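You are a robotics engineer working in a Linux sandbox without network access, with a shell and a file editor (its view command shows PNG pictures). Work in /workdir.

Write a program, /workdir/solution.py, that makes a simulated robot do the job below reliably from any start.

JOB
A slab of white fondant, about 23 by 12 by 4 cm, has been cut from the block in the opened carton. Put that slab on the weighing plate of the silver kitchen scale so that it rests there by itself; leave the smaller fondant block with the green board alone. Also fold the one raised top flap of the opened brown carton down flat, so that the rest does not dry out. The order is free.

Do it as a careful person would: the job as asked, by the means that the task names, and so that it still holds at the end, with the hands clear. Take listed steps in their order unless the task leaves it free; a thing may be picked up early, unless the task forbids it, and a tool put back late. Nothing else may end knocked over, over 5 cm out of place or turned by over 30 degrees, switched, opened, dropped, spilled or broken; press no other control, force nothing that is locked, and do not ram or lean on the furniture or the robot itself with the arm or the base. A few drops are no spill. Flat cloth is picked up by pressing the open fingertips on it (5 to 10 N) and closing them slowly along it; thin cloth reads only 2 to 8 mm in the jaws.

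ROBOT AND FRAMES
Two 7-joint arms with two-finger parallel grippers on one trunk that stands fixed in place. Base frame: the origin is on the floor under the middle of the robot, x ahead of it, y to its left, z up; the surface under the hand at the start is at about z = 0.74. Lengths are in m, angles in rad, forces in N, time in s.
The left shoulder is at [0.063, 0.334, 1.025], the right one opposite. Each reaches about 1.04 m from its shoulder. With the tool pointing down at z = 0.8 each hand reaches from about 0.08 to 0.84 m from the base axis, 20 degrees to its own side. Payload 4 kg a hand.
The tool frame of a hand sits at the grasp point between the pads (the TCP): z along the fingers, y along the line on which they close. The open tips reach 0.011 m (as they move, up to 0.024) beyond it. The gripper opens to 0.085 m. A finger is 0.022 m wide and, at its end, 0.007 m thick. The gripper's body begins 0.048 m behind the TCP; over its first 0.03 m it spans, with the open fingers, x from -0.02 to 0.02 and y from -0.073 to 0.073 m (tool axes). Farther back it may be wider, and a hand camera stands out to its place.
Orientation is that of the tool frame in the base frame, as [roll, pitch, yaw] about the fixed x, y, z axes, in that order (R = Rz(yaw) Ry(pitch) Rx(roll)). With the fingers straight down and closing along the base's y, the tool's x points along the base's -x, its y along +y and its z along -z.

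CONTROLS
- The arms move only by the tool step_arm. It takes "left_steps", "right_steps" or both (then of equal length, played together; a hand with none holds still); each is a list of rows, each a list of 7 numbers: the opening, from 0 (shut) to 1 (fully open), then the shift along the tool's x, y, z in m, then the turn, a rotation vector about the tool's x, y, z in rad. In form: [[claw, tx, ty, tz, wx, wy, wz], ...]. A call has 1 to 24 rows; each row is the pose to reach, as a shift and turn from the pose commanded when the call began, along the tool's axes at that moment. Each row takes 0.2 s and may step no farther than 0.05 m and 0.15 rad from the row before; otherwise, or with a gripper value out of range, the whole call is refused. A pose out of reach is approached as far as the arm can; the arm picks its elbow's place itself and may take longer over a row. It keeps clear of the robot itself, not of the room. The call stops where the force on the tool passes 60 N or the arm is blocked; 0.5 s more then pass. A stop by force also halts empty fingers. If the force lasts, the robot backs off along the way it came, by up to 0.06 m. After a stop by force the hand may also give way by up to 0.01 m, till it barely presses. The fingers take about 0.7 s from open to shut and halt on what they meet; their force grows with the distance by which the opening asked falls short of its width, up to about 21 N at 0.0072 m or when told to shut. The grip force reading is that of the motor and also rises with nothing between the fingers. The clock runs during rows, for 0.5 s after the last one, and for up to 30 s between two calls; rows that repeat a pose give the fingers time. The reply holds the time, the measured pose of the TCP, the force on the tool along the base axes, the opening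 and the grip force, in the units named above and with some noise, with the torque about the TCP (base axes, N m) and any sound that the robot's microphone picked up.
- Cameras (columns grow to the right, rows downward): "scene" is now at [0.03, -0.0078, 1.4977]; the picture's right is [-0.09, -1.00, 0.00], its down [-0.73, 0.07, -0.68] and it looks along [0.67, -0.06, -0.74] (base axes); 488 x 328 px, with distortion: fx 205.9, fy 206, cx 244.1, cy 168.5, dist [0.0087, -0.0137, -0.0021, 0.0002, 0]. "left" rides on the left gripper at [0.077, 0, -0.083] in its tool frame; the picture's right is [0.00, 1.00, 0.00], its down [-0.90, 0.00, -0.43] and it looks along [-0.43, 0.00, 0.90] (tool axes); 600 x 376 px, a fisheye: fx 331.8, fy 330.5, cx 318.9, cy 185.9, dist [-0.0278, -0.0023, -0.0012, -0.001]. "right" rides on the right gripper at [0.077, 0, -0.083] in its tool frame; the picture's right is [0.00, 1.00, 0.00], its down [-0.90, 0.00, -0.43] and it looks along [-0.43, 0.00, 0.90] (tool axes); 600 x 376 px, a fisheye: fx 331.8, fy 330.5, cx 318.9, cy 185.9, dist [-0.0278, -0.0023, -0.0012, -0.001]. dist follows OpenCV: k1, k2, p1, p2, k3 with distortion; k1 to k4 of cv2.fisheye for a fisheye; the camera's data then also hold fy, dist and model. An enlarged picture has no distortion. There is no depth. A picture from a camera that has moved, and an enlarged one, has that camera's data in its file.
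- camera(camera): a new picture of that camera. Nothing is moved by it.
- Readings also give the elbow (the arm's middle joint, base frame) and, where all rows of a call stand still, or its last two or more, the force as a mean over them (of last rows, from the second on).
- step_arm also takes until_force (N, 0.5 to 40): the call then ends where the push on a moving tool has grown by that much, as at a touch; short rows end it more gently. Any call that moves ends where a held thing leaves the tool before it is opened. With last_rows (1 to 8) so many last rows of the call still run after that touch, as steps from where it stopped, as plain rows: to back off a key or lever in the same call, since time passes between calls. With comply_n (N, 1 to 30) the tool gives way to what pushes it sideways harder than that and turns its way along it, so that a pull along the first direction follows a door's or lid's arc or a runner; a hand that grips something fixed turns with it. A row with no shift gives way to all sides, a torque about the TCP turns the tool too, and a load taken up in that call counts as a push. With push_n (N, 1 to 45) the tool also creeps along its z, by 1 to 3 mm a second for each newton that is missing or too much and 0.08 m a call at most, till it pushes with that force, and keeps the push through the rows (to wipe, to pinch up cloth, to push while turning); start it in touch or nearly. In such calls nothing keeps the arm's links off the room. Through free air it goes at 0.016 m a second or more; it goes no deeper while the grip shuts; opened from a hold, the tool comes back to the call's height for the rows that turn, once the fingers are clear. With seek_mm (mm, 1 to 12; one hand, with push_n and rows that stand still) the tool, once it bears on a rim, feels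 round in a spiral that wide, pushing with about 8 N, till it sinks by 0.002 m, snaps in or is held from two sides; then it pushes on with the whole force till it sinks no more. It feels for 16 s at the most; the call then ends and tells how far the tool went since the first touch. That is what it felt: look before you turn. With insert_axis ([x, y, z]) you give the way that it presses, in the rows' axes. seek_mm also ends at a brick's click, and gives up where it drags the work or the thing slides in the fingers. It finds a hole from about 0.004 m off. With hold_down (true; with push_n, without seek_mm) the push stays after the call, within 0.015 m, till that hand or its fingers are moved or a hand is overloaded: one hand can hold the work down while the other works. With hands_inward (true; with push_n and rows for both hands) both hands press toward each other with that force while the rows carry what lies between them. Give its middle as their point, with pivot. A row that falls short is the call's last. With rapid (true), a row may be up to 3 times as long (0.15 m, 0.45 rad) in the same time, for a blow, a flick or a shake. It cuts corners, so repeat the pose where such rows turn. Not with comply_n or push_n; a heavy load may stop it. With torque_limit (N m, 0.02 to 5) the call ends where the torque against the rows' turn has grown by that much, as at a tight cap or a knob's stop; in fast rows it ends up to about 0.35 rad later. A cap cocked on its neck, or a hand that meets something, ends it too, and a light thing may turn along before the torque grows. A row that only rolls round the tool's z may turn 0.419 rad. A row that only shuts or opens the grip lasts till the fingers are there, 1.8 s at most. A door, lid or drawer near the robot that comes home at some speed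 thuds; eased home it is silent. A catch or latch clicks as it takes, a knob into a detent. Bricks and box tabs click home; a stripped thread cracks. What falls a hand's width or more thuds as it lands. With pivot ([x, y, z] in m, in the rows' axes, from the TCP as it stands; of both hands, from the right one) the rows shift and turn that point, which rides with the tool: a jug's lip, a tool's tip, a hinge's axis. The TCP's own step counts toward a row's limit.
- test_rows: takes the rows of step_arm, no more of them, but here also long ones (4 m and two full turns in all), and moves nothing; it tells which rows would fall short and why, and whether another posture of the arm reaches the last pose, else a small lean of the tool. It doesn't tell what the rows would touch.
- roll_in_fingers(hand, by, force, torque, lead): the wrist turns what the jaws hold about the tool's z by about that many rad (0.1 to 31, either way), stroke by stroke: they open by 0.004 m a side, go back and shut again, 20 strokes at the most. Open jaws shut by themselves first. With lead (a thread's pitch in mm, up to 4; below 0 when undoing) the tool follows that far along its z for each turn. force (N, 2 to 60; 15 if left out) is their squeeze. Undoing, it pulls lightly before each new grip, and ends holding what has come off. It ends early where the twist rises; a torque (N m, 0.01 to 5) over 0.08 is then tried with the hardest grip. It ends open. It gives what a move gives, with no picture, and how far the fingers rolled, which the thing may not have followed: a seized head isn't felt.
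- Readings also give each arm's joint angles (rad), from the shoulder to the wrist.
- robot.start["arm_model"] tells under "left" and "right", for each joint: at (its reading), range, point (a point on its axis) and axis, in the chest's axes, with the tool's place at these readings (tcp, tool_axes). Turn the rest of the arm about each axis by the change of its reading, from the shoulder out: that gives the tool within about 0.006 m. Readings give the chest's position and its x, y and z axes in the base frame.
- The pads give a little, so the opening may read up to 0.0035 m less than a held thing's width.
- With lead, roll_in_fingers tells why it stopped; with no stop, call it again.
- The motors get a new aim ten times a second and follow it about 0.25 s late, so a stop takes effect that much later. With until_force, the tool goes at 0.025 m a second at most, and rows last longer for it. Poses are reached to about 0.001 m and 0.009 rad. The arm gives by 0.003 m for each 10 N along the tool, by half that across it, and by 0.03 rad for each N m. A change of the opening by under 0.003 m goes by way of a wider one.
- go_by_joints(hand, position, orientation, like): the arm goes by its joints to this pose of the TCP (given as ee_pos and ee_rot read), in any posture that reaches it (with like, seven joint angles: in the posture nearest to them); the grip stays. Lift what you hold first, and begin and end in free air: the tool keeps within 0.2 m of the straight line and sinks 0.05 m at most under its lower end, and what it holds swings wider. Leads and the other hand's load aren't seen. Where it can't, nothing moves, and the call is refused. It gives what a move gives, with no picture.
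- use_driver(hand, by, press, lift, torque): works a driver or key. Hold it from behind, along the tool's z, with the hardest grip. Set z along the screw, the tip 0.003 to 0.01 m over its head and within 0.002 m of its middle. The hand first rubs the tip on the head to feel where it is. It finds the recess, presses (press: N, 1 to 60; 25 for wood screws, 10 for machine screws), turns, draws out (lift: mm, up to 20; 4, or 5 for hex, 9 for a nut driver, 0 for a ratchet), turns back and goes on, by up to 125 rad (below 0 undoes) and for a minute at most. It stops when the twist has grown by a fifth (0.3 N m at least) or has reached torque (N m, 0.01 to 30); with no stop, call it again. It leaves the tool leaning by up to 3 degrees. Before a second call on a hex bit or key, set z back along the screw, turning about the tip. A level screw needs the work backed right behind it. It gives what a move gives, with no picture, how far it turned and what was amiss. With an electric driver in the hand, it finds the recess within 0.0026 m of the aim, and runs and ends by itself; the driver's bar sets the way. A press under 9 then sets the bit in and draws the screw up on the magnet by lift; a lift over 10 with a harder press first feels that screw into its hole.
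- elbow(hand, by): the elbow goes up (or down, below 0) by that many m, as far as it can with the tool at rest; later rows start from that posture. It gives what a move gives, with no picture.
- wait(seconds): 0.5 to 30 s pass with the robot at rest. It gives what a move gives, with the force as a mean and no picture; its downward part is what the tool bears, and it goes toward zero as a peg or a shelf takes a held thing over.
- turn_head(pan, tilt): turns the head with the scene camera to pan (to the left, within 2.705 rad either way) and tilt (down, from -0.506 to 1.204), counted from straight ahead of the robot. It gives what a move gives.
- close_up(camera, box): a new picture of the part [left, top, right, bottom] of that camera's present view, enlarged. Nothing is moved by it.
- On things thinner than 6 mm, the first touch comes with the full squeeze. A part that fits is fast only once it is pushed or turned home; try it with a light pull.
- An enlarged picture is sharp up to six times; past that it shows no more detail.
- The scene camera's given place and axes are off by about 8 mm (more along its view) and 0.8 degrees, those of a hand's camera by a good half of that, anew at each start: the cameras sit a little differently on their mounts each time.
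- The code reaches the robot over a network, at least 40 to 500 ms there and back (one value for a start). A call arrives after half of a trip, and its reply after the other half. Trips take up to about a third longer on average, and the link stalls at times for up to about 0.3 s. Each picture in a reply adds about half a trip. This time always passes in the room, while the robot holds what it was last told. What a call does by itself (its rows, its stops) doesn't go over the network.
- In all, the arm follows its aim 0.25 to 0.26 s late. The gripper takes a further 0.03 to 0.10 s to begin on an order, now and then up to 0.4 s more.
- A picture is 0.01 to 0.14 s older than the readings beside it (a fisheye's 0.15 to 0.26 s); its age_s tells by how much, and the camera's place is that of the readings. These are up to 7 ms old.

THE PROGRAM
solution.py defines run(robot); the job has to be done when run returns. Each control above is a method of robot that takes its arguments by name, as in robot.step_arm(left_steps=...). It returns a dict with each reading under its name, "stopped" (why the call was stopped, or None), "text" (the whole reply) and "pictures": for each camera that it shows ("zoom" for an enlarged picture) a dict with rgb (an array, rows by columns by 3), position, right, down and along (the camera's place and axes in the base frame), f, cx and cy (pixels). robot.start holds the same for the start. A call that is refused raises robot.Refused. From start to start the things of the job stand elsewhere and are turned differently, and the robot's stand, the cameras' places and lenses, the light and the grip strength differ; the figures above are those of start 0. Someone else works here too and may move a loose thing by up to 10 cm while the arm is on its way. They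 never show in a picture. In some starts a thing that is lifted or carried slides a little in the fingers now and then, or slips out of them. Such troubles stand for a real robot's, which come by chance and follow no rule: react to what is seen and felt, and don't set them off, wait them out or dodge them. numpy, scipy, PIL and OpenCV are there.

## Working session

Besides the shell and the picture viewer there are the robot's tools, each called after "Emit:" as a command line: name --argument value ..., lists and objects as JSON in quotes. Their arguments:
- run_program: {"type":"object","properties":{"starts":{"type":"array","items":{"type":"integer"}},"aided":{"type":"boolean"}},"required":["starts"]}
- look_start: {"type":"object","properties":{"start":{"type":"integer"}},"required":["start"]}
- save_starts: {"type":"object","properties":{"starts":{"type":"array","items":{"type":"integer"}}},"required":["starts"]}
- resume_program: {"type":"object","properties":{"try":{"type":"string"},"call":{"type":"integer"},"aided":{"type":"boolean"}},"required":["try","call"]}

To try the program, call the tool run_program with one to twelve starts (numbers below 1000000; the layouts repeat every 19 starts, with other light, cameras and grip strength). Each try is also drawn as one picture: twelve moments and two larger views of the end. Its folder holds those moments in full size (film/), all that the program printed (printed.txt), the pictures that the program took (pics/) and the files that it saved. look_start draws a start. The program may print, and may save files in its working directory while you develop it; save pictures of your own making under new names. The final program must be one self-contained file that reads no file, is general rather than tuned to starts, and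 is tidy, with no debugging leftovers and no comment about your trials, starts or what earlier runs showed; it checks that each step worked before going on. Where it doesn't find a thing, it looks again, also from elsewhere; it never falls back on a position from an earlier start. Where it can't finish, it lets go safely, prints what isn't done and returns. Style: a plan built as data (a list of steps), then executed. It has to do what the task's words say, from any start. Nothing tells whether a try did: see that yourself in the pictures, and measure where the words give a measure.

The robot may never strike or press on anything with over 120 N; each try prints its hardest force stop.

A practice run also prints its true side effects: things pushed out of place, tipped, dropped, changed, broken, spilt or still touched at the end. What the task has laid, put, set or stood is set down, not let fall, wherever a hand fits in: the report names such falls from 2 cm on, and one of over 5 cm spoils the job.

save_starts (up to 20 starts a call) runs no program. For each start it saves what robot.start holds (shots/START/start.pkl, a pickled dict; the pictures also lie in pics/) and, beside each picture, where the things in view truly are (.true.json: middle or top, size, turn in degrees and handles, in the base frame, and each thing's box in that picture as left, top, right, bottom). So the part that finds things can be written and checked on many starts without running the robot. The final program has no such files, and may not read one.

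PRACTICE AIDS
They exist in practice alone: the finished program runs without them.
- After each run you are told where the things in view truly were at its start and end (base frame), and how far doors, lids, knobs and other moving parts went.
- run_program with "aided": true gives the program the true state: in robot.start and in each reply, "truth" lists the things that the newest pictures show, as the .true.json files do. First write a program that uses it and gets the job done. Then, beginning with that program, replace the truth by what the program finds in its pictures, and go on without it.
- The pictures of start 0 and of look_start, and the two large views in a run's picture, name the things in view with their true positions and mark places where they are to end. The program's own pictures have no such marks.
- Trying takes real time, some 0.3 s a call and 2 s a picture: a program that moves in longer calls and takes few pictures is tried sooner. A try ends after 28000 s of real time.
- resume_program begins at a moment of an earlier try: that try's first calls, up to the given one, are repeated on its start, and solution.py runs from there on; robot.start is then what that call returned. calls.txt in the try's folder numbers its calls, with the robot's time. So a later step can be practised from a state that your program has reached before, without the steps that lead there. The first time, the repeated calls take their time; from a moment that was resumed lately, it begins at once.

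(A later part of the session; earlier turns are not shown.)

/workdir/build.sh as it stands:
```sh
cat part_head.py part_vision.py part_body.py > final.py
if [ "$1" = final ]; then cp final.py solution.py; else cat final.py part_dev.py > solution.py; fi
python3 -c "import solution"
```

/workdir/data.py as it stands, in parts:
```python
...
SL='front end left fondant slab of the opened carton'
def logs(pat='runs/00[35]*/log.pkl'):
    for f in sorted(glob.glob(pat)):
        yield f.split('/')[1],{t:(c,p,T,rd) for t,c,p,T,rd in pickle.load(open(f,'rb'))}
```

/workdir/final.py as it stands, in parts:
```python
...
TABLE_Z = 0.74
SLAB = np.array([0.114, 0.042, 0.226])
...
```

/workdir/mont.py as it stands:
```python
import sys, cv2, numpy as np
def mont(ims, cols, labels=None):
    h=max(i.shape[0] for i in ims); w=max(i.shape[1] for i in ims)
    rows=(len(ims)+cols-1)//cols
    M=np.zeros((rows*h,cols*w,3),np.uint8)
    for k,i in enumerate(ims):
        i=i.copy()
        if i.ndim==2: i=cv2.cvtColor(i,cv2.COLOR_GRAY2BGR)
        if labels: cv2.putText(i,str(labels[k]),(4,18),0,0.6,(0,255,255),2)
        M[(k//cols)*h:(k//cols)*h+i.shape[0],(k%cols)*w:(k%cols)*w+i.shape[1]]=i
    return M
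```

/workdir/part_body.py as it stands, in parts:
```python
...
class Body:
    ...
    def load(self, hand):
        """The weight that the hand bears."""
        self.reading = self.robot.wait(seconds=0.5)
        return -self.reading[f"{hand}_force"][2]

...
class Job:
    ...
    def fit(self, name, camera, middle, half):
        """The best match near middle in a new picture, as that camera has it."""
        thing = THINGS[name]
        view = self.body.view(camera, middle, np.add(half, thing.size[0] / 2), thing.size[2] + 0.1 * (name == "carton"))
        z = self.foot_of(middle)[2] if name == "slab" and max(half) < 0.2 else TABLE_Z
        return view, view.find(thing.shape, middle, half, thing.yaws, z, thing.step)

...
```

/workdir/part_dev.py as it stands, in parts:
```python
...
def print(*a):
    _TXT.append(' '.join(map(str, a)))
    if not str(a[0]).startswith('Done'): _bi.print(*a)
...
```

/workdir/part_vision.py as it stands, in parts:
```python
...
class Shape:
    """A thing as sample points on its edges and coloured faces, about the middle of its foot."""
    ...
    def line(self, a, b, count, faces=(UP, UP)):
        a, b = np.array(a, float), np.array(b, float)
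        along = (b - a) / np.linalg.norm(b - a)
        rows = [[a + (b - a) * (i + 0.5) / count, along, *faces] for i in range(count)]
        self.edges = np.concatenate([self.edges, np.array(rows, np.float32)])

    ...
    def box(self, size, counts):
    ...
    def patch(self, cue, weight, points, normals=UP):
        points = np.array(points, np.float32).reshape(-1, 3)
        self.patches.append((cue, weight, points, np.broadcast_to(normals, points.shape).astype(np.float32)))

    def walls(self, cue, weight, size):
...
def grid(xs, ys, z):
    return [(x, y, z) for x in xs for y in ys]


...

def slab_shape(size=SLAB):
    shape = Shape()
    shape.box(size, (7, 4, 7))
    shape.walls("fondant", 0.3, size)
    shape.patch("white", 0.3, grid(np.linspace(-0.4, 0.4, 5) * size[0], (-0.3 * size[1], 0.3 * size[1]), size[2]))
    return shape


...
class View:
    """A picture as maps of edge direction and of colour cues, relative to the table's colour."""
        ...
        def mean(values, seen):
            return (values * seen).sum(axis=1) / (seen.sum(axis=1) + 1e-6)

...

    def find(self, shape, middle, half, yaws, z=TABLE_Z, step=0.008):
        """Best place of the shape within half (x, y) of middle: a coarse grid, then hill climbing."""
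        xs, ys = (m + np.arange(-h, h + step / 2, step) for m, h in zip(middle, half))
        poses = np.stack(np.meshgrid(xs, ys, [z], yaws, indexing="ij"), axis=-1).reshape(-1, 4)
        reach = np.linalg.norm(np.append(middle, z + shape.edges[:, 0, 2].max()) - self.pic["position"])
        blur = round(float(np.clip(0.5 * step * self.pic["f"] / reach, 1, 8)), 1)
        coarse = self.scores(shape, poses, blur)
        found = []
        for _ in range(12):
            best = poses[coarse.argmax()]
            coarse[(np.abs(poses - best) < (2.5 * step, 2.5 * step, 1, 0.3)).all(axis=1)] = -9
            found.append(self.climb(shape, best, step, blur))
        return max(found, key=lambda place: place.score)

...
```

```bash
cd /workdir && cat runs/007_start102/log.txt | cut -c1-260; ls runs/007_start102; cat runs/007_start102/printed.txt
```

```text
  1 go_b l t11.6 [0.4801, 0.5199, 1.1503] F[-0.5, 0.4, -0.4] M[-0.02, 0.03, 0.0] o0.0854 g0.1 J[-0.4  0.4  0.   1.1 -0.   1.7 -1.1] [([0.453, -0.021, 0.853], -28.0, 0)]  
  2 go_b r t23.4 [0.4806, -0.52, 1.1498] F[0.1, 0.2, -0.4] M[-0.01, -0.01, -0.02] o0.0851 g0.1 J[-0.4  0.4  0.1  1.1 -0.   1.7 -1.1] [([0.453, -0.021, 0.853], -28.0, 0)]  
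Done: the hands are out of the head camera's view
  3 turn_head {'pan': 0.0, 'tilt': 0.85} [([0.453, -0.021, 0.853], -28.0, 0)]
  4 camera {'camera': 'scene'} [([0.453, -0.021, 0.853], -28.0, 0)]
  5 close_up {'camera': 'scene', 'box': [0, 39, 488, 222]} [([0.453, -0.021, 0.853], -28.0, 0)]
    fit carton scene [ 0.895  -0.0239] z0.735 yaw4.2 s=1.17 half0.27
  6 close_up {'camera': 'scene', 'box': [188, 52, 313, 169]} [([0.453, -0.021, 0.853], -28.0, 0)]
    fit carton scene [ 0.8931 -0.0267] z0.733 yaw3.5 s=1.16 half0.05
  7 close_up {'camera': 'scene', 'box': [164, 46, 340, 182]} [([0.453, -0.021, 0.853], -28.0, 0)]
    fit carton scene [ 0.8938 -0.0277] z0.732 yaw3.2 s=1.18 half0.12
== look_at_carton
  8 step r t33.6 [0.6017, -0.1857, 1.1596] F[-0.2, 0.2, 0.0] M[0.01, 0.01, -0.05] o0.0851 g0.0 J[ 0.1  0.  -0.3  1.9  0.5  0.2 -0.5] [([0.453, -0.021, 0.853], -28.0, 0)]  
  9 camera {'camera': 'right'} [([0.453, -0.021, 0.853], -28.0, 0)]
    fit carton right [ 0.8938 -0.0234] z0.736 yaw3.2 s=1.01 half0.12
== get_behind_flap
 10 step r t36.4 [0.6016, -0.186, 1.1591] F[-0.1, 0.6, -0.3] M[0.02, -0.01, -0.01] o0.0002 g32.0 J[ 0.1  0.  -0.3  1.9  0.5  0.2 -0.5] [([0.453, -0.021, 0.853], -28.0, 0)]  
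 11 step r t38.8 [0.6565, -0.2664, 1.0437] F[-0.3, -0.1, -0.1] M[-0.04, 0.05, -0.03] o0.0002 g31.4 J[-0.8  0.5 -1.   1.8  0.1  0.2  0.5] [([0.453, -0.021, 0.853], -28.0, 0)]  
 12 step r t46.9 [0.84, -0.2586, 1.016] F[0.4, -0.7, -0.1] M[0.0, 0.03, -0.02] o0.0002 g31.2 J[-0.4  0.9 -0.8  1.2  0.2  0.4  0.5] [([0.453, -0.021, 0.853], -28.0, 0)]  
== sweep_flap_over
 13 step r t56.0 [0.8268, -0.0833, 1.0441] F[0.2, -0.5, 0.4] M[0.01, 0.0, -0.01] o0.0002 g31.9 J[ 0.   0.8 -0.5  1.2  0.2  0.4  0.1] [([0.453, -0.021, 0.853], -28.0, 0)]  
 14 step r t57.8 [0.8264, -0.0691, 1.0232] F[0.0, -0.2, 0.5] M[-0.01, -0.01, 0.01] o0.0002 g31.4 J[ 0.   0.8 -0.4  1.2  0.3  0.4  0.1] [([0.453, -0.021, 0.853], -28.0, 0)]  
== press_flap_home
 15 step r t61.4 [0.8262, -0.0683, 1.0145] F[0.6, 0.0, 0.1] M[-0.01, 0.0, 0.0] o0.0002 g29.9 J[ 0.   0.8 -0.4  1.2  0.3  0.3  0.1] [([0.453, -0.021, 0.853], -28.0, 0)] stopped in row 15 (right hand): the force on the tool changed by as much as was asked; the c
 16 step r t65.0 [0.6021, -0.1821, 1.1566] F[-0.4, -0.7, 0.5] M[-0.03, 0.0, 0.0] o0.0002 g32.1 J[ 0.3  0.   0.   1.9  0.5  0.2 -0.5] [([0.453, -0.021, 0.853], -28.0, 0)]  
 17 step r t66.8 [0.6026, -0.1821, 1.1575] F[0.3, -0.1, -0.4] M[-0.01, -0.02, 0.01] o0.0854 g0.1 J[ 0.3  0.   0.   1.9  0.5  0.2 -0.5] [([0.453, -0.021, 0.853], -28.0, 0)]  
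== clear_hands
 18 go_b r t72.1 [0.4797, -0.5202, 1.1502] F[-0.1, 0.1, -0.3] M[0.02, -0.01, 0.01] o0.0854 g0.0 J[-0.4  0.4  0.   1.1 -0.   1.7 -1.1] [([0.453, -0.021, 0.853], -28.0, 0)]  
 19 close_up {'camera': 'scene', 'box': [164, 46, 341, 182]} [([0.453, -0.021, 0.853], -28.0, 0)]
    fit carton scene [ 0.8885 -0.0278] z0.739 yaw3.0 s=0.97 half0.12
Done: the carton's flap lies flat
 20 close_up {'camera': 'scene', 'box': [45, 133, 408, 315]} [([0.453, -0.021, 0.853], -28.0, 0)]
    fit scale scene [0.5981 0.248 ] z0.741 yaw0.5 s=0.84 half0.3
 21 close_up {'camera': 'scene', 'box': [141, 157, 224, 215]} [([0.453, -0.021, 0.853], -28.0, 0)]
    fit scale scene [0.5964 0.2481] z0.741 yaw0.1 s=0.61 half0.05
 22 close_up {'camera': 'scene', 'box': [13, 102, 433, 299]} [([0.453, -0.021, 0.853], -28.0, 0)]
    fit slab scene [ 0.4529 -0.0207] z0.739 yaw152.5 s=0.98 half0.3
 23 close_up {'camera': 'scene', 'box': [214, 154, 291, 241]} [([0.453, -0.021, 0.853], -28.0, 0)]
    fit slab scene [ 0.4497 -0.0215] z0.741 yaw152.1 s=0.91 half0.05
== look_at_scale
 24 step l t84.8 [0.5873, 0.3063, 1.0729] F[-0.4, 0.5, 0.2] M[0.0, 0.0, 0.02] o0.0854 g0.2 J[-0.2  0.6 -0.5  1.   0.3  1.6  0.7] [([0.453, -0.021, 0.853], -28.0, 0)]  
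 25 step l t86.9 [0.6148, 0.2526, 1.0287] F[-1.0, -0.2, 0.2] M[-0.01, 0.0, 0.03] o0.0854 g0.0 J[-0.1  0.7 -0.6  1.   0.4  1.5  1.2] [([0.453, -0.021, 0.853], -28.0, 0)]  
 26 camera {'camera': 'left'} [([0.453, -0.021, 0.853], -28.0, 0)]
    fit scale left [0.6042 0.2409] z0.743 yaw-0.6 s=0.78 half0.12
== look_at_slab
 27 step l t91.0 [0.4512, -0.0141, 1.0076] F[0.6, 0.0, 0.1] M[0.01, 0.03, 0.02] o0.0854 g0.1 J[ 0.5  0.6 -0.4  1.2  0.2  1.4 -0.4] [([0.453, -0.021, 0.853], -28.0, 0)]  
 28 camera {'camera': 'left'} [([0.453, -0.021, 0.853], -28.0, 0)]
    fit slab left [ 0.464  -0.0202] z0.741 yaw151.4 s=0.90 half0.12
== grasp_slab left lean 0 [-29. -90.] on_scale True
 29 step l t96.5 [0.4627, -0.0238, 0.9407] F[-1.1, 0.4, -0.4] M[-0.02, -0.01, -0.02] o0.0854 g0.0 J[ 0.5  0.7 -0.4  1.3  0.3  1.2 -0.4] [([0.453, -0.021, 0.853], -28.0, 0)]  
 30 step l t98.5 [0.4623, -0.0242, 0.942] F[-3.0, -0.8, 1.3] M[-0.03, 0.06, 0.05] o0.0438 g40.2 J[ 0.5  0.7 -0.4  1.3  0.3  1.2 -0.4] [([0.453, -0.02, 0.853], -28.0, 0)]  
== lift_slab
 31 step l t101.5 [0.4644, -0.0197, 0.9774] F[0.2, -0.1, -16.4] M[-0.02, -0.15, -0.02] o0.0435 g38.8 J[ 0.5  0.6 -0.4  1.3  0.2  1.3 -0.4] [([0.455, -0.015, 0.888], -28.0, 1)]  
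 32 wait l t102.8 [0.4648, -0.0195, 0.978] F[-0.6, 0.0, -16.4] M[-0.07, -0.12, 0.02] o0.0435 g39.6 J[ 0.5  0.6 -0.4  1.3  0.2  1.3 -0.4] [([0.455, -0.015, 0.889], -28.0, 1)]  
== carry_slab
 33 close_up {'camera': 'scene', 'box': [114, 147, 238, 233]} [([0.455, -0.015, 0.889], -28.0, 1)]
    fit scale scene [0.6036 0.2498] z0.731 yaw0.0 s=0.85 half0.12
 34 step l t105.1 [0.4652, -0.018, 0.9765] F[0.8, -0.1, -15.2] M[-0.04, -0.1, 0.01] o0.0435 g39.2 J[ 0.5  0.6 -0.4  1.3  0.2  1.3 -0.4] [([0.457, -0.014, 0.881], -29.0, 1)] stopped in row 1 (left hand): the force on the tool changed by as much as was asked; th
 35 wait l t106.3 [0.4652, -0.0179, 0.9778] F[-1.1, -0.1, -15.5] M[-0.05, -0.08, 0.02] o0.0435 g39.3 J[ 0.5  0.6 -0.4  1.3  0.2  1.3 -0.4] [([0.457, -0.014, 0.883], -29.0, 1)]  
 36 close_up {'camera': 'scene', 'box': [114, 147, 238, 233]} [([0.457, -0.014, 0.883], -29.0, 1)]
    fit scale scene [0.6036 0.2498] z0.731 yaw0.0 s=0.85 half0.12
 37 step l t112.2 [0.5157, 0.0666, 0.9773] F[0.6, -0.7, -15.7] M[-0.14, -0.08, 0.0] o0.0435 g39.0 J[ 0.3  0.6 -0.5  1.3  0.3  1.3  0.1] [([0.51, 0.073, 0.882], -49.0, 1)]  
 38 wait l t113.5 [0.5157, 0.0665, 0.9776] F[-0.2, -0.5, -15.3] M[-0.12, -0.06, 0.02] o0.0435 g39.5 J[ 0.3  0.6 -0.5  1.3  0.3  1.3  0.1] [([0.51, 0.073, 0.882], -49.0, 1)]  
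 39 close_up {'camera': 'scene', 'box': [114, 147, 238, 233]} [([0.51, 0.073, 0.882], -49.0, 1)]
    fit scale scene [0.6043 0.2504] z0.730 yaw0.5 s=0.79 half0.12
 40 step l t116.2 [0.5251, 0.0803, 0.9767] F[-0.4, -0.3, -17.0] M[-0.14, -0.08, 0.0] o0.0435 g39.6 J[ 0.2  0.6 -0.5  1.3  0.3  1.3  0.2] [([0.52, 0.086, 0.877], -52.0, 2)] stopped in row 3 (left hand): the force on the tool changed by as much as was asked; the
 41 wait l t117.5 [0.5249, 0.0802, 0.9778] F[-0.7, 0.3, -16.5] M[-0.11, -0.09, -0.02] o0.0435 g39.4 J[ 0.2  0.6 -0.5  1.3  0.3  1.3  0.2] [([0.52, 0.086, 0.878], -53.0, 2)]  
 42 close_up {'camera': 'scene', 'box': [114, 147, 238, 233]} [([0.52, 0.086, 0.878], -53.0, 2)]
    fit scale scene [0.6043 0.2504] z0.730 yaw0.3 s=0.77 half0.12
 43 step l t119.9 [0.5267, 0.0839, 0.977] F[0.3, 1.1, -15.7] M[-0.13, -0.05, 0.0] o0.0435 g39.2 J[ 0.2  0.6 -0.5  1.3  0.3  1.3  0.2] [([0.523, 0.09, 0.875], -54.0, 2)] stopped in row 2 (left hand): the force on the tool changed by as much as was asked; the co
 44 wait l t121.2 [0.5266, 0.0829, 0.978] F[-0.1, 0.6, -16.1] M[-0.07, -0.1, -0.02] o0.0435 g39.4 J[ 0.2  0.6 -0.5  1.3  0.3  1.3  0.2] [([0.522, 0.089, 0.876], -54.0, 2)]  
 45 close_up {'camera': 'scene', 'box': [114, 147, 238, 233]} [([0.522, 0.089, 0.876], -54.0, 2)]
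    fit scale scene [0.6036 0.2498] z0.731 yaw0.0 s=0.75 half0.12
 46 step l t126.6 [0.5759, 0.1603, 0.9793] F[-0.4, -0.1, -15.6] M[-0.13, -0.04, -0.01] o0.0435 g39.7 J[ 0.   0.7 -0.6  1.2  0.4  1.3  0.7] [([0.574, 0.167, 0.877], -72.0, 2)]  
 47 wait l t127.8 [0.5762, 0.1607, 0.9788] F[-0.3, -0.1, -16.6] M[-0.11, -0.05, -0.04] o0.0435 g38.9 J[ 0.   0.7 -0.6  1.2  0.3  1.3  0.7] [([0.575, 0.168, 0.877], -73.0, 2)]  
 48 close_up {'camera': 'scene', 'box': [114, 147, 238, 233]} [([0.575, 0.168, 0.877], -73.0, 2)]
    fit scale scene [0.6036 0.2498] z0.731 yaw0.0 s=0.68 half0.12
 49 step l t133.2 [0.6215, 0.2431, 0.9779] F[-0.2, 0.4, -15.5] M[-0.13, 0.03, -0.01] o0.0435 g38.8 J[-0.1  0.7 -0.6  1.1  0.4  1.4  1.1] [([0.622, 0.25, 0.876], -90.0, 2)]  
 50 wait l t134.6 [0.6216, 0.243, 0.978] F[0.3, 0.4, -15.1] M[-0.11, -0.02, 0.0] o0.0435 g38.6 J[-0.1  0.7 -0.6  1.1  0.4  1.4  1.1] [([0.622, 0.25, 0.876], -89.0, 2)]  
 51 close_up {'camera': 'scene', 'box': [114, 147, 238, 233]} [([0.622, 0.25, 0.876], -89.0, 2)]
    fit scale scene [0.6035 0.2497] z0.732 yaw0.6 s=0.73 half0.12
== lower_slab
 52 step l t136.8 [0.6217, 0.2415, 0.9784] F[0.6, -2.0, -9.9] M[0.06, 0.0, -0.04] o0.0435 g38.5 J[-0.1  0.7 -0.6  1.1  0.4  1.4  1.1] [([0.622, 0.249, 0.873], -90.0, 2)] stopped in row 3 (left hand): the force on the tool changed by as much as was asked; the c
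 53 wait l t138.1 [0.6215, 0.2414, 0.9783] F[0.5, -0.6, -8.3] M[0.03, -0.05, -0.03] o0.0435 g38.9 J[-0.1  0.7 -0.6  1.1  0.4  1.4  1.1] [([0.622, 0.249, 0.873], -90.0, 2)]  
 54 step l t139.2 [0.6219, 0.2416, 0.9783] F[1.4, -2.8, -4.6] M[0.07, 0.04, -0.02] o0.0435 g39.2 J[-0.1  0.7 -0.6  1.1  0.4  1.4  1.1] [([0.622, 0.249, 0.873], -90.0, 2)]  
 55 wait l t140.5 [0.6219, 0.2417, 0.9783] F[0.1, -3.3, -3.9] M[0.04, 0.07, 0.0] o0.0435 g39.5 J[-0.1  0.7 -0.6  1.1  0.4  1.4  1.1] [([0.622, 0.249, 0.873], -90.0, 2)]  
 56 step l t141.5 [0.622, 0.2405, 0.978] F[0.2, -2.6, -0.6] M[0.21, 0.08, -0.02] o0.0435 g39.0 J[-0.1  0.7 -0.6  1.1  0.4  1.4  1.1] [([0.622, 0.248, 0.872], -90.0, 2)]  
 57 wait l t142.8 [0.622, 0.2405, 0.978] F[0.5, -2.5, -0.7] M[0.2, 0.09, -0.01] o0.0435 g39.2 J[-0.1  0.7 -0.6  1.1  0.4  1.4  1.1] [([0.622, 0.249, 0.872], -90.0, 2)]  
== let_go
 58 step l t146.1 [0.6217, 0.241, 0.9766] F[-0.2, -0.1, 0.4] M[-0.05, 0.04, -0.01] o0.085 g0.1 J[-0.1  0.7 -0.6  1.1  0.4  1.4  1.1] [([0.623, 0.245, 0.871], -90.0, 0)]  
 59 step l t148.1 [0.6214, 0.241, 1.0423] F[-0.6, -0.1, 0.6] M[0.01, -0.01, 0.02] o0.085 g0.0 J[-0.1  0.7 -0.6  0.9  0.4  1.6  1.2] [([0.623, 0.245, 0.871], -90.0, 0)]  
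== clear_hands
 60 step l t150.1 [0.4811, 0.2656, 1.138] F[0.8, 0.6, 0.4] M[-0.03, 0.02, -0.01] o0.085 g0.1 J[-0.3  0.3 -0.7  1.2  0.2  1.6  1.2] [([0.623, 0.245, 0.871], -90.0, 0)]  
 61 go_b l t157.9 [0.4798, 0.5205, 1.1495] F[-0.2, -0.2, -0.2] M[-0.02, -0.02, -0.02] o0.085 g0.1 J[-0.4  0.4  0.   1.1 -0.   1.7 -1.1] [([0.623, 0.245, 0.871], -90.0, 0)]  
 62 close_up {'camera': 'scene', 'box': [45, 133, 408, 315]} [([0.623, 0.245, 0.871], -90.0, 0)]
    fit scale scene [0.5988 0.2488] z0.740 yaw0.5 s=0.62 half0.3
 63 close_up {'camera': 'scene', 'box': [137, 158, 221, 217]} [([0.623, 0.245, 0.871], -90.0, 0)]
    fit scale scene [0.6035 0.2498] z0.731 yaw0.1 s=0.65 half0.05
 64 close_up {'camera': 'scene', 'box': [13, 102, 433, 299]} [([0.623, 0.245, 0.871], -90.0, 0)]
    fit slab scene [0.6357 0.2482] z0.743 yaw87.5 s=1.00 half0.3
 65 close_up {'camera': 'scene', 'box': [135, 122, 212, 199]} [([0.623, 0.245, 0.871], -90.0, 0)]
    fit slab scene [0.6302 0.2458] z0.747 yaw89.4 s=1.05 half0.05
Done: the slab stands on the scale's plate
 66 close_up {'camera': 'scene', 'box': [159, 47, 338, 184]} [([0.623, 0.245, 0.871], -90.0, 0)]
    fit carton scene [ 0.8875 -0.0278] z0.740 yaw3.0 s=0.95 half0.12
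Done: the carton's flap still lies flat
Done: the hands are clear
calls.txt
film
film.png
log.pkl
log.txt
pics
printed.txt
solution.py
```

```bash
cd /workdir && cat > summ.py <<'E'
import sys,glob,pickle,numpy as np,re
for d in sorted(glob.glob(f'runs/{sys.argv[1]}_*')):
    L=pickle.load(open(d+'/log.pkl','rb')); txt=open(d+'/log.txt').read()
    ev=[]
    last={}
    for tag,cam,p,T,_ in L:
        for k,t in T.items():
            if 'centre' not in t: continue
            c=np.array(t['centre'])
            if k in last and np.linalg.norm(c-last[k])>0.003 and not k.startswith('front end') and 'flap' not in k: ev.append((tag,k,np.round(c-last[k],3).tolist()))
            last[k]=c
    print(d,[l[15:] for l in txt.split('\n') if l.startswith('== grasp')],ev,[l for l in txt.split('\n') if l.startswith('While')],set(re.findall('heard.*',txt)))
E
python3 summ.py 007
```

```text
runs/007_start100 ['ight lean 0 [14. 90.] on_scale True'] [] [] {'heard: thud'}
runs/007_start101 ['eft lean 0 [-60. -89.] on_scale True'] [] [] {'heard: thud'}
runs/007_start102 ['eft lean 0 [-29. -90.] on_scale True'] [] [] {'heard: thud'}
runs/007_start103 ['eft lean 0 [27. 90.] on_scale True'] [] [] set()
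runs/007_start104 ['ight lean 10 [-1. 90.] on_scale True'] [] [] set()
runs/007_start105 ['eft lean 0 [ -4. -88.] on_scale True'] [] [] set()
runs/007_start106 ['ight lean 0 [60.  0.] on_scale False', 'eft lean 0 [  0. -90.] on_scale True'] [] [] {'heard: thud'}
runs/007_start107 ['eft lean 10 [-82. -89.] on_scale True'] [] [] set()
runs/007_start108 ['eft lean 10 [ 26. -91.] on_scale True'] [] [] {'heard: thud'}
runs/007_start109 ['ight lean 0 [111.  90.] on_scale True'] [] [] set()
runs/007_start110 ['ight lean 10 [56. 90.] on_scale True'] [] [] set()
runs/007_start111 ['eft lean 0 [ 2. 91.] on_scale True'] [] [] {'heard: thud'}
```

```bash
cd /workdir && grep -B1 "heard" runs/007_*/log.txt | sed 's/J\[[^]]*\]//' | cut -c1-330; for d in runs/007_*; do echo $d; sed -n '/== lift_slab/,/== let_go/p' $d/log.txt | grep -E "^ *[0-9]+ (wait)" | sed -E 's/^ *([0-9]+) wait . t[0-9.]+ \[[^,]*, [^,]*, ([0-9.]+)\].*\[\(\[[^,]*, [^,]*, ([0-9.]+)\], [-0-9.]+, ([0-9]+)\).*/\1:\2:\3:\4/' | awk -F: '{printf "%s(%.0f,%s°) ",$1,($2-$3)*1000,$4}'; echo; done
```

```text
runs/007_start100/log.txt-== press_flap_home
runs/007_start100/log.txt: 15 step r t60.7 [0.813, -0.1246, 1.0144] F[-0.4, 1.0, 1.2] M[0.01, -0.04, 0.0] o0.0002 g15.2  [([0.521, -0.093, 0.853], 13.0, 0)] stopped in row 14 (right hand): the force on the tool changed by as much as was asked; the commanded pose now  heard: thud
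--
runs/007_start101/log.txt-== press_flap_home
runs/007_start101/log.txt: 15 step r t60.4 [0.8219, -0.0711, 1.0144] F[-0.1, 0.8, 0.3] M[0.01, 0.0, -0.02] o0.0 g16.3  [([0.431, -0.025, 0.853], -59.0, 0)] stopped in row 15 (right hand): the force on the tool changed by as much as was asked; the commanded pose now  heard: thud
--
runs/007_start102/log.txt-== press_flap_home
runs/007_start102/log.txt: 15 step r t61.4 [0.8262, -0.0683, 1.0145] F[0.6, 0.0, 0.1] M[-0.01, 0.0, 0.0] o0.0002 g29.9  [([0.453, -0.021, 0.853], -28.0, 0)] stopped in row 15 (right hand): the force on the tool changed by as much as was asked; the commanded pose now  heard: thud
--
runs/007_start106/log.txt-== press_flap_home
runs/007_start106/log.txt: 15 step r t56.5 [0.8757, -0.1717, 1.0143] F[0.7, 0.0, 1.0] M[-0.02, -0.03, 0.04] o0.0 g32.0  [([0.563, -0.1, 0.853], -119.0, 0)] stopped in row 15 (right hand): the force on the tool changed by as much as was asked; the commanded pose now  heard: thud
--
runs/007_start108/log.txt-== press_flap_home
runs/007_start108/log.txt: 15 step r t59.1 [0.817, -0.1131, 1.0144] F[1.0, 1.2, 0.4] M[0.02, 0.04, 0.01] o0.0002 g11.3  [([0.544, -0.094, 0.853], 26.0, 0)] stopped in row 15 (right hand): the force on the tool changed by as much as was asked; the commanded pose now  heard: thud
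--
runs/007_start111/log.txt-== press_flap_home
runs/007_start111/log.txt: 15 step r t58.4 [0.8232, -0.0684, 1.0145] F[0.7, -0.2, 1.6] M[-0.04, -0.03, -0.02] o0.0003 g16.0  [([0.469, -0.022, 0.853], 3.0, 0)] stopped in row 14 (right hand): the force on the tool changed by as much as was asked; the commanded pose now  heard: thud
runs/007_start100
32(93,1°) 35(94,1°) 38(100,1°) 41(103,1°) 44(103,1°) 47(103,1°) 49(102,0°) 51(102,0°) 
runs/007_start101
32(89,0°) 35(88,0°) 38(88,0°) 41(88,0°) 43(88,0°) 
runs/007_start102
32(89,1°) 35(95,1°) 38(96,1°) 41(100,2°) 44(102,2°) 47(102,2°) 50(102,2°) 53(105,2°) 55(105,2°) 57(106,2°) 
runs/007_start103
31(89,1°) 34(95,1°) 37(100,1°) 40(99,2°) 43(100,2°) 46(100,2°) 48(100,1°) 50(99,1°) 
runs/007_start104
32(91,0°) 35(92,0°) 38(91,0°) 41(92,0°) 43(91,0°) 45(91,0°) 
runs/007_start105
32(90,0°) 35(90,0°) 38(90,0°) 41(90,0°) 43(90,0°) 45(90,0°) 
runs/007_start106
30(87,0°) 33(87,1°) 36(87,0°) 38(87,0°) 40(86,0°) 57(88,1°) 60(88,1°) 63(92,1°) 66(92,0°) 69(92,0°) 71(92,0°) 73(92,0°) 
runs/007_start107
32(95,2°) 35(96,2°) 38(96,2°) 41(96,2°) 44(96,2°) 46(96,1°) 48(96,1°) 50(96,1°) 
runs/007_start108
32(93,0°) 35(93,1°) 38(93,1°) 41(94,1°) 43(93,1°) 45(94,0°) 47(94,0°) 
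runs/007_start109
32(86,0°) 35(86,0°) 38(85,0°) 41(86,0°) 44(86,0°) 46(86,0°) 
runs/007_start110
32(90,1°) 35(89,1°) 38(95,1°) 41(94,1°) 44(94,1°) 46(94,1°) 48(95,1°) 
runs/007_start111
31(87,0°) 34(92,1°) 37(92,1°) 40(95,1°) 43(95,1°) 46(95,1°) 49(95,0°) 51(95,0°) 53(95,0°) 
```

```bash
cd /workdir && cat > summ.py <<'E'
import sys,glob,pickle,numpy as np,re
for d in sorted(glob.glob(f'runs/{sys.argv[1]}_*')):
    txt=open(d+'/log.txt').read()
    L=pickle.load(open(d+'/log.pkl','rb'))
    ev=[]; last={}
    for tag,cam,p,T,_ in L:
        for k,t in T.items():
            if 'centre' not in t: continue
            c=np.array(t['centre'])
            if k in last and np.linalg.norm(c-last[k])>0.003 and not k.startswith('front end') and 'flap' not in k: ev.append((tag,k,np.round(c-last[k],3).tolist()))
            last[k]=c
    pre=txt.split('== grasp_slab')[0]
    ps=sorted(set(re.findall(r'\[\(\[([^\]]*)\], ([-0-9.]+)',pre)))
    sl=[]
    for m in re.finditer(r'wait . t[0-9.]+ \[[^,]*, [^,]*, ([0-9.]+)\].*\[\(\[[^,]*, [^,]*, ([0-9.]+)\], [-0-9.]+, ([0-9]+)\)',txt):
        sl.append((round((float(m[1])-float(m[2]))*1000),int(m[3])))
    print(d[5:],[l[14:].replace(' on_scale True','').replace('lean ','') for l in txt.split('\n') if l.startswith('== grasp')],'MOVED '+str(ps) if len(ps)>1 else '',ev or '',f'hang {sl[0][0]}..{max(s[0] for s in sl)} tilt {max(s[1] for s in sl)}' if sl else '',[l for l in txt.split('\n') if l.startswith(('While','NOT'))] or '',re.findall('heard: (.*)',txt) or '')
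E
python3 summ.py 007; python3 summ.py 006; grep -c . runs/007_start100/calls.txt; python3 - <<'E'
import pickle
L=pickle.load(open('/workdir/runs/007_start100/log.pkl','rb'))
for k,t in L[-1][3].items(): print(k,{a:b for a,b in t.items() if a in('centre','size','loose','mass','top')})
E
```

```text
007_start100 ['right 0 [14. 90.]']   hang 93..103 tilt 1  ['thud']
007_start101 ['left 0 [-60. -89.]']   hang 89..89 tilt 0  ['thud']
007_start102 ['left 0 [-29. -90.]']   hang 89..106 tilt 2  ['thud']
007_start103 ['left 0 [27. 90.]']   hang 89..100 tilt 2  
007_start104 ['right 10 [-1. 90.]']   hang 91..92 tilt 0  
007_start105 ['left 0 [ -4. -88.]']   hang 90..90 tilt 0  
007_start106 ['right 0 [60.  0.] on_scale False', 'left 0 [  0. -90.]']   hang 87..92 tilt 1  ['thud']
007_start107 ['left 10 [-82. -89.]']   hang 95..96 tilt 2  
007_start108 ['left 10 [ 26. -91.]']   hang 93..94 tilt 1  ['thud']
007_start109 ['right 0 [111.  90.]']   hang 86..86 tilt 0  
007_start110 ['right 10 [56. 90.]']   hang 90..95 tilt 1  
007_start111 ['left 0 [ 2. 91.]']   hang 87..95 tilt 1  ['thud']
006_start11 ['right 0 [60.  0.] on_scale False', 'left 0 [  0. -89.]']   hang 87..87 tilt 1  ['thud']
006_start15 ['right 10 [53. 90.]']   hang 97..97 tilt 1  
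006_start17 ['left 0 [39. 90.]']   hang 88..88 tilt 1  
006_start4 ['right 0 [79.  0.] on_scale False', 'left 0 [-0. 89.]']   hang 87..87 tilt 1  ['thud']
60
front end left fondant slab of the opened carton {'centre': [0.392, 0.2, 0.871], 'size': [0.116, 0.044, 0.226]}
kitchen scale pan {'top': [0.394, 0.2, 0.758], 'size': [0.146, 0.12]}
opened carton right flap {'centre': [0.891, -0.142, 0.989]}
kitchen scale tare button {'centre': [0.3, 0.145, 0.759]}
kitchen scale {'centre': [0.376, 0.2, 0.749], 'size': [0.17, 0.2, 0.018]}
wire bow {'centre': [0.548, 0.5, 0.75], 'size': [0.3, 0.13, 0.022]}
taped carton front flap {'centre': [0.854, 0.525, 0.985]}
yellow-ended wooden block {'centre': [0.719, -0.522, 0.797], 'size': [0.236, 0.089, 0.038]}
bottom wax paper sheet {'centre': [0.612, -0.397, 0.74]}
middle wax paper sheet {'centre': [0.613, -0.395, 0.741]}
top wax paper sheet {'centre': [0.614, -0.393, 0.741]}
opened carton front flap {'centre': [0.788, -0.083, 0.985]}
opened carton left flap {'centre': [0.818, -0.019, 0.989]}
blue liner sheet {'centre': [0.888, -0.078, 0.972]}
fourth right fondant slab of the opened carton {'centre': [0.891, -0.136, 0.86], 'size': [0.116, 0.044, 0.226]}
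plain wooden block {'centre': [0.722, -0.537, 0.759], 'size': [0.25, 0.089, 0.038]}
fifth right fondant slab of the opened carton {'centre': [0.935, -0.134, 0.86], 'size': [0.116, 0.044, 0.226]}
opened fondant carton {'centre': [0.888, -0.078, 0.863], 'size': [0.247, 0.322, 0.247]}
opened carton back flap {'centre': [0.988, -0.073, 0.985]}
pine stick {'centre': [0.95, -0.445, 0.748], 'size': [0.205, 0.017, 0.017]}
opened carton torn flap {'centre': [0.982, -0.007, 0.996]}
```

```bash
cd /workdir && cat data.py && python3 - <<'E'
import pickle,cv2,numpy as np
from mont import mont
ims=[];lab=[]
for r in ['005_start9','005_start3','005_start7']:
    for tag,cam,p,T,rd in pickle.load(open(f'runs/{r}/log.pkl','rb')):
        if tag in('at','lifted','over') and cam!='scene' and cam!='zoom':
            ims.append(p['rgb'][...,::-1].copy()); lab.append(r[4:]+' '+tag)
cv2.imwrite('view/a.png',cv2.resize(mont(ims,3,lab),None,fx=.8,fy=.8,interpolation=cv2.INTER_AREA))
E
```

```text
import pickle,glob,numpy as np
SL='front end left fondant slab of the opened carton'
def logs(pat='runs/00[35]*/log.pkl'):
    for f in sorted(glob.glob(pat)):
        yield f.split('/')[1],{t:(c,p,T,rd) for t,c,p,T,rd in pickle.load(open(f,'rb'))}
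```

View /workdir/view/a.png

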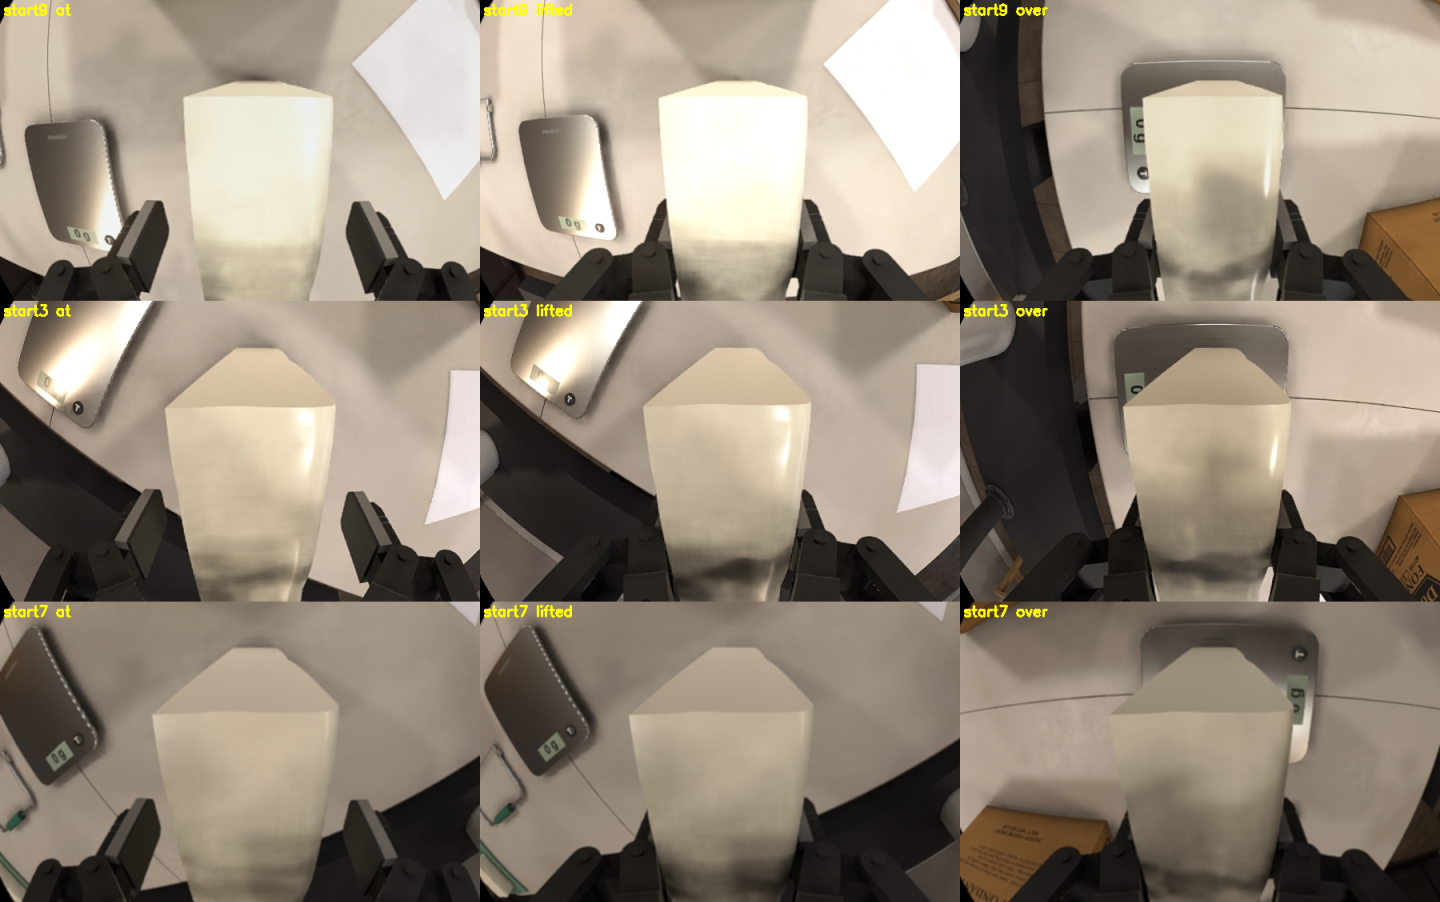

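```bash
cd /workdir && python3 - <<'E'
import re
s=open('part_vision.py').read()
s=s.replace('''def slab_shape(size=SLAB):
    shape = Shape()
    shape.box(size, (7, 4, 7))
    shape.walls("fondant", 0.3, size)
    shape.patch("white", 0.3, grid(np.linspace(-0.4, 0.4, 5) * size[0], (-0.3 * size[1], 0.3 * size[1]), size[2]))
    return shape
''','''def slab_shape():
    shape = Shape()
    shape.box(SLAB, (7, 4, 7))
    shape.walls("fondant", 0.3, SLAB)
    shape.patch("white", 0.3, grid(np.linspace(-0.4, 0.4, 5) * SLAB[0], (-0.3 * SLAB[1], 0.3 * SLAB[1]), SLAB[2]))
    return shape


def slab_end_shape():
    """The +x end of the slab's top, which is what a hand's camera sees of it between the jaws."""
    shape = Shape()
    x, y, z = SLAB * (0.5, 0.5, 1.0)
    shape.line((x, -y, z), (x, y, z), 12)
    for side in (-y, y):
        shape.line((0.015, side, z), (x, side, z), 12)
    shape.patch("white", 0.3, grid((x - 0.02, x - 0.005), (-0.7 * y, 0.0, 0.7 * y), z))
    return shape
''')
s=s.replace('''def find(self, shape, middle, half, yaws, z=TABLE_Z, step=0.008):''','''def find(self, shape, middle, half, heights, yaws, step):''')
s=s.replace('np.meshgrid(xs, ys, [z], yaws','np.meshgrid(xs, ys, heights, yaws')
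s=s.replace('np.append(middle, z + shape.edges[:, 0, 2].max())','np.append(middle, np.mean(heights) + shape.edges[:, 0, 2].max())')
open('part_vision.py','w').write(s)
s=open('part_body.py').read()
s=s.replace('view.find(thing.shape, middle, half, thing.yaws, z, thing.step)','view.find(thing.shape, middle, half, [z], thing.yaws, thing.step)')
open('part_body.py','w').write(s)
E
sh build.sh && cat > ev3.py <<'E'
from data import *
import final as F, time
from scipy.spatial.transform import Rotation
sh=F.slab_end_shape()
for name,L in logs('runs/005*/log.pkl'):
    out=[]
    for tag in('at','lifted','over'):
        if tag not in L: continue
        c,p,T,rd=L[tag]
        if c not in('left','right'): continue
        pos=np.array(rd[c+'_ee_pos']); r=Rotation.from_euler('xyz',rd[c+'_ee_rot']).as_matrix(); h=np.arctan2(r[0,1],-r[1,1]); lean=np.arctan2(r[2,0],-r[2,2])
        t0=time.time()
        z0=pos[2]-0.226+0.026
        pl=F.View(p).find(sh,pos[:2],(0.024,0.024),z0+np.arange(-0.05,0.012,0.003),[h],0.003)
        tc=np.array(T[SL]['centre'])
        d=pl.xy-tc[:2]
        out.append(f"{tag} dz{(pl.z+0.113-tc[2])*1e3:5.1f} al{(d@[np.cos(h),np.sin(h)])*1e3:5.1f} ac{(d@[-np.sin(h),np.cos(h)])*1e3:5.1f} s{pl.score:.2f}")
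    print(name,f'lean{np.degrees(lean):3.0f}',' | '.join(out),f'{time.time()-t0:.2f}')
E
python3 ev3.py; cp start0/pics/000_scene.png view/b.png
```

```text
005_start1 lean -0 at dz -5.0 al -8.9 ac  2.2 s0.85 | lifted dz -5.5 al -4.5 ac  3.3 s0.75 | over dz -7.1 al-11.1 ac  1.2 s0.77 0.31
005_start10 lean -0 at dz -9.1 al-10.3 ac  1.8 s0.86 | lifted dz -9.7 al-11.1 ac  1.6 s0.83 | over dz -7.7 al-11.8 ac  1.8 s0.80 0.30
005_start12 lean 10 at dz  1.2 al  3.1 ac  5.8 s0.90 | lifted dz  1.3 al  3.2 ac  6.3 s0.95 | over dz  1.9 al  2.1 ac  6.4 s0.92 0.28
005_start13 lean 20 at dz -7.6 al  3.5 ac  1.9 s0.97 | lifted dz -6.4 al  3.8 ac  0.5 s0.97 | over dz -5.4 al  1.9 ac -0.7 s1.01 0.23
005_start14 lean -0 at dz -2.0 al -0.9 ac  1.1 s1.05 | lifted dz-12.2 al -3.9 ac -3.3 s0.81 | over dz -2.2 al -0.1 ac  0.6 s0.85 0.28
005_start2 lean -0 at dz -7.0 al -3.3 ac -3.7 s0.83 | lifted dz -5.9 al -2.6 ac -4.2 s0.85 | over dz -4.0 al-24.2 ac -1.7 s0.76 0.34
005_start3 lean -0 at dz -3.3 al  3.5 ac  1.4 s0.88 | lifted dz -3.5 al  3.9 ac  1.3 s0.84 | over dz -2.9 al  3.0 ac  0.7 s0.82 0.31
005_start5 lean -0 at dz  1.7 al -1.1 ac  6.7 s0.99 | lifted dz -1.7 al -0.9 ac  8.7 s0.81 | over dz  1.2 al -0.1 ac  8.1 s0.89 0.31
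005_start6 lean  0 at dz  1.8 al-28.7 ac  0.6 s0.62 | lifted dz -0.4 al  4.3 ac  1.1 s0.59 | over dz-37.2 al -6.2 ac 15.2 s0.64 0.31
005_start7 lean  0 at dz  2.3 al  3.2 ac  3.6 s0.73 | lifted dz  3.0 al  3.4 ac  3.1 s0.70 | over dz  1.3 al  1.8 ac  4.0 s0.81 0.31
005_start8 lean  0 at dz -2.7 al  3.5 ac -4.6 s0.73 | lifted dz -1.1 al-26.5 ac -5.3 s0.78 | over dz -1.7 al-24.7 ac -5.5 s0.75 0.32
005_start9 lean 10 at dz  0.6 al -1.2 ac  0.5 s0.78 | lifted dz-17.4 al -1.8 ac  5.6 s0.55 | over dz 12.3 al  8.2 ac  3.7 s0.80 0.33
```

View /workdir/runs/007_start102/film.png

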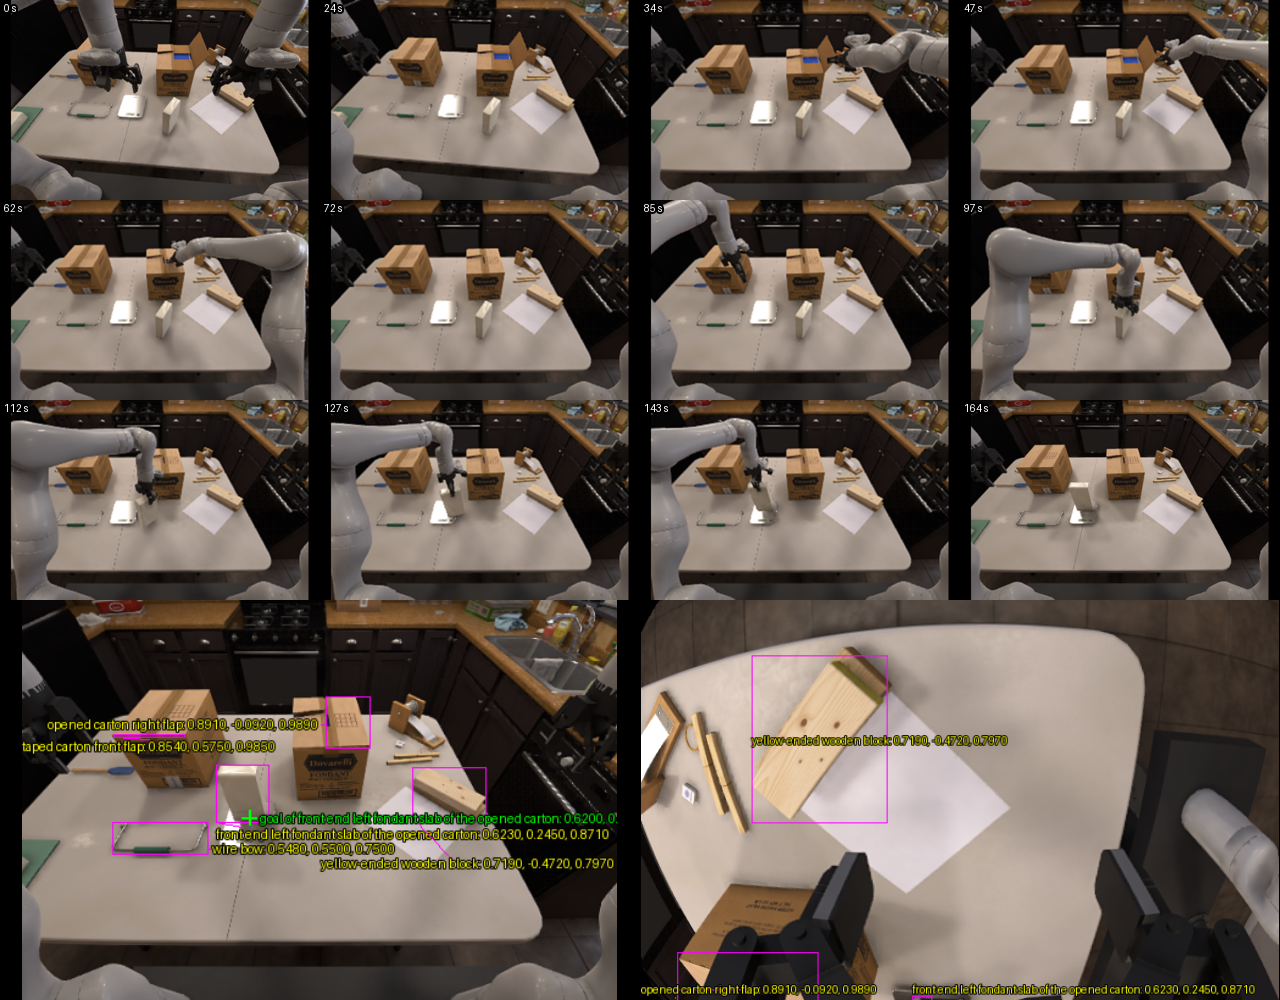

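```bash
cd /workdir && python3 - <<'E'
import pickle,cv2,numpy as np
from mont import mont
import final as F
ims=[];lab=[]
for r,tg in [('005_start6','lifted'),('005_start6','over'),('005_start14','lifted'),('005_start9','lifted'),('005_start8','lifted'),('005_start10','over')]:
    for tag,cam,p,T,rd in pickle.load(open(f'runs/{r}/log.pkl','rb')):
        if tag==tg and cam!='scene' and cam!='zoom':
            ims.append(p['rgb'][:,120:520,::-1].copy()); lab.append(r[4:]+' '+tag)
            v=F.View(p); e=v.maps['edge']; m=np.dstack([np.clip(e[...,0],0,1),v.maps['white']*0.4,np.clip(-e[...,0],0,1)])
            ims.append((m[:,120:520]*255).astype(np.uint8)); lab.append('')
cv2.imwrite('view/a.png',cv2.resize(mont(ims,4,lab),None,fx=.8,fy=.8,interpolation=cv2.INTER_AREA))
E
```

```text
(no output)
```

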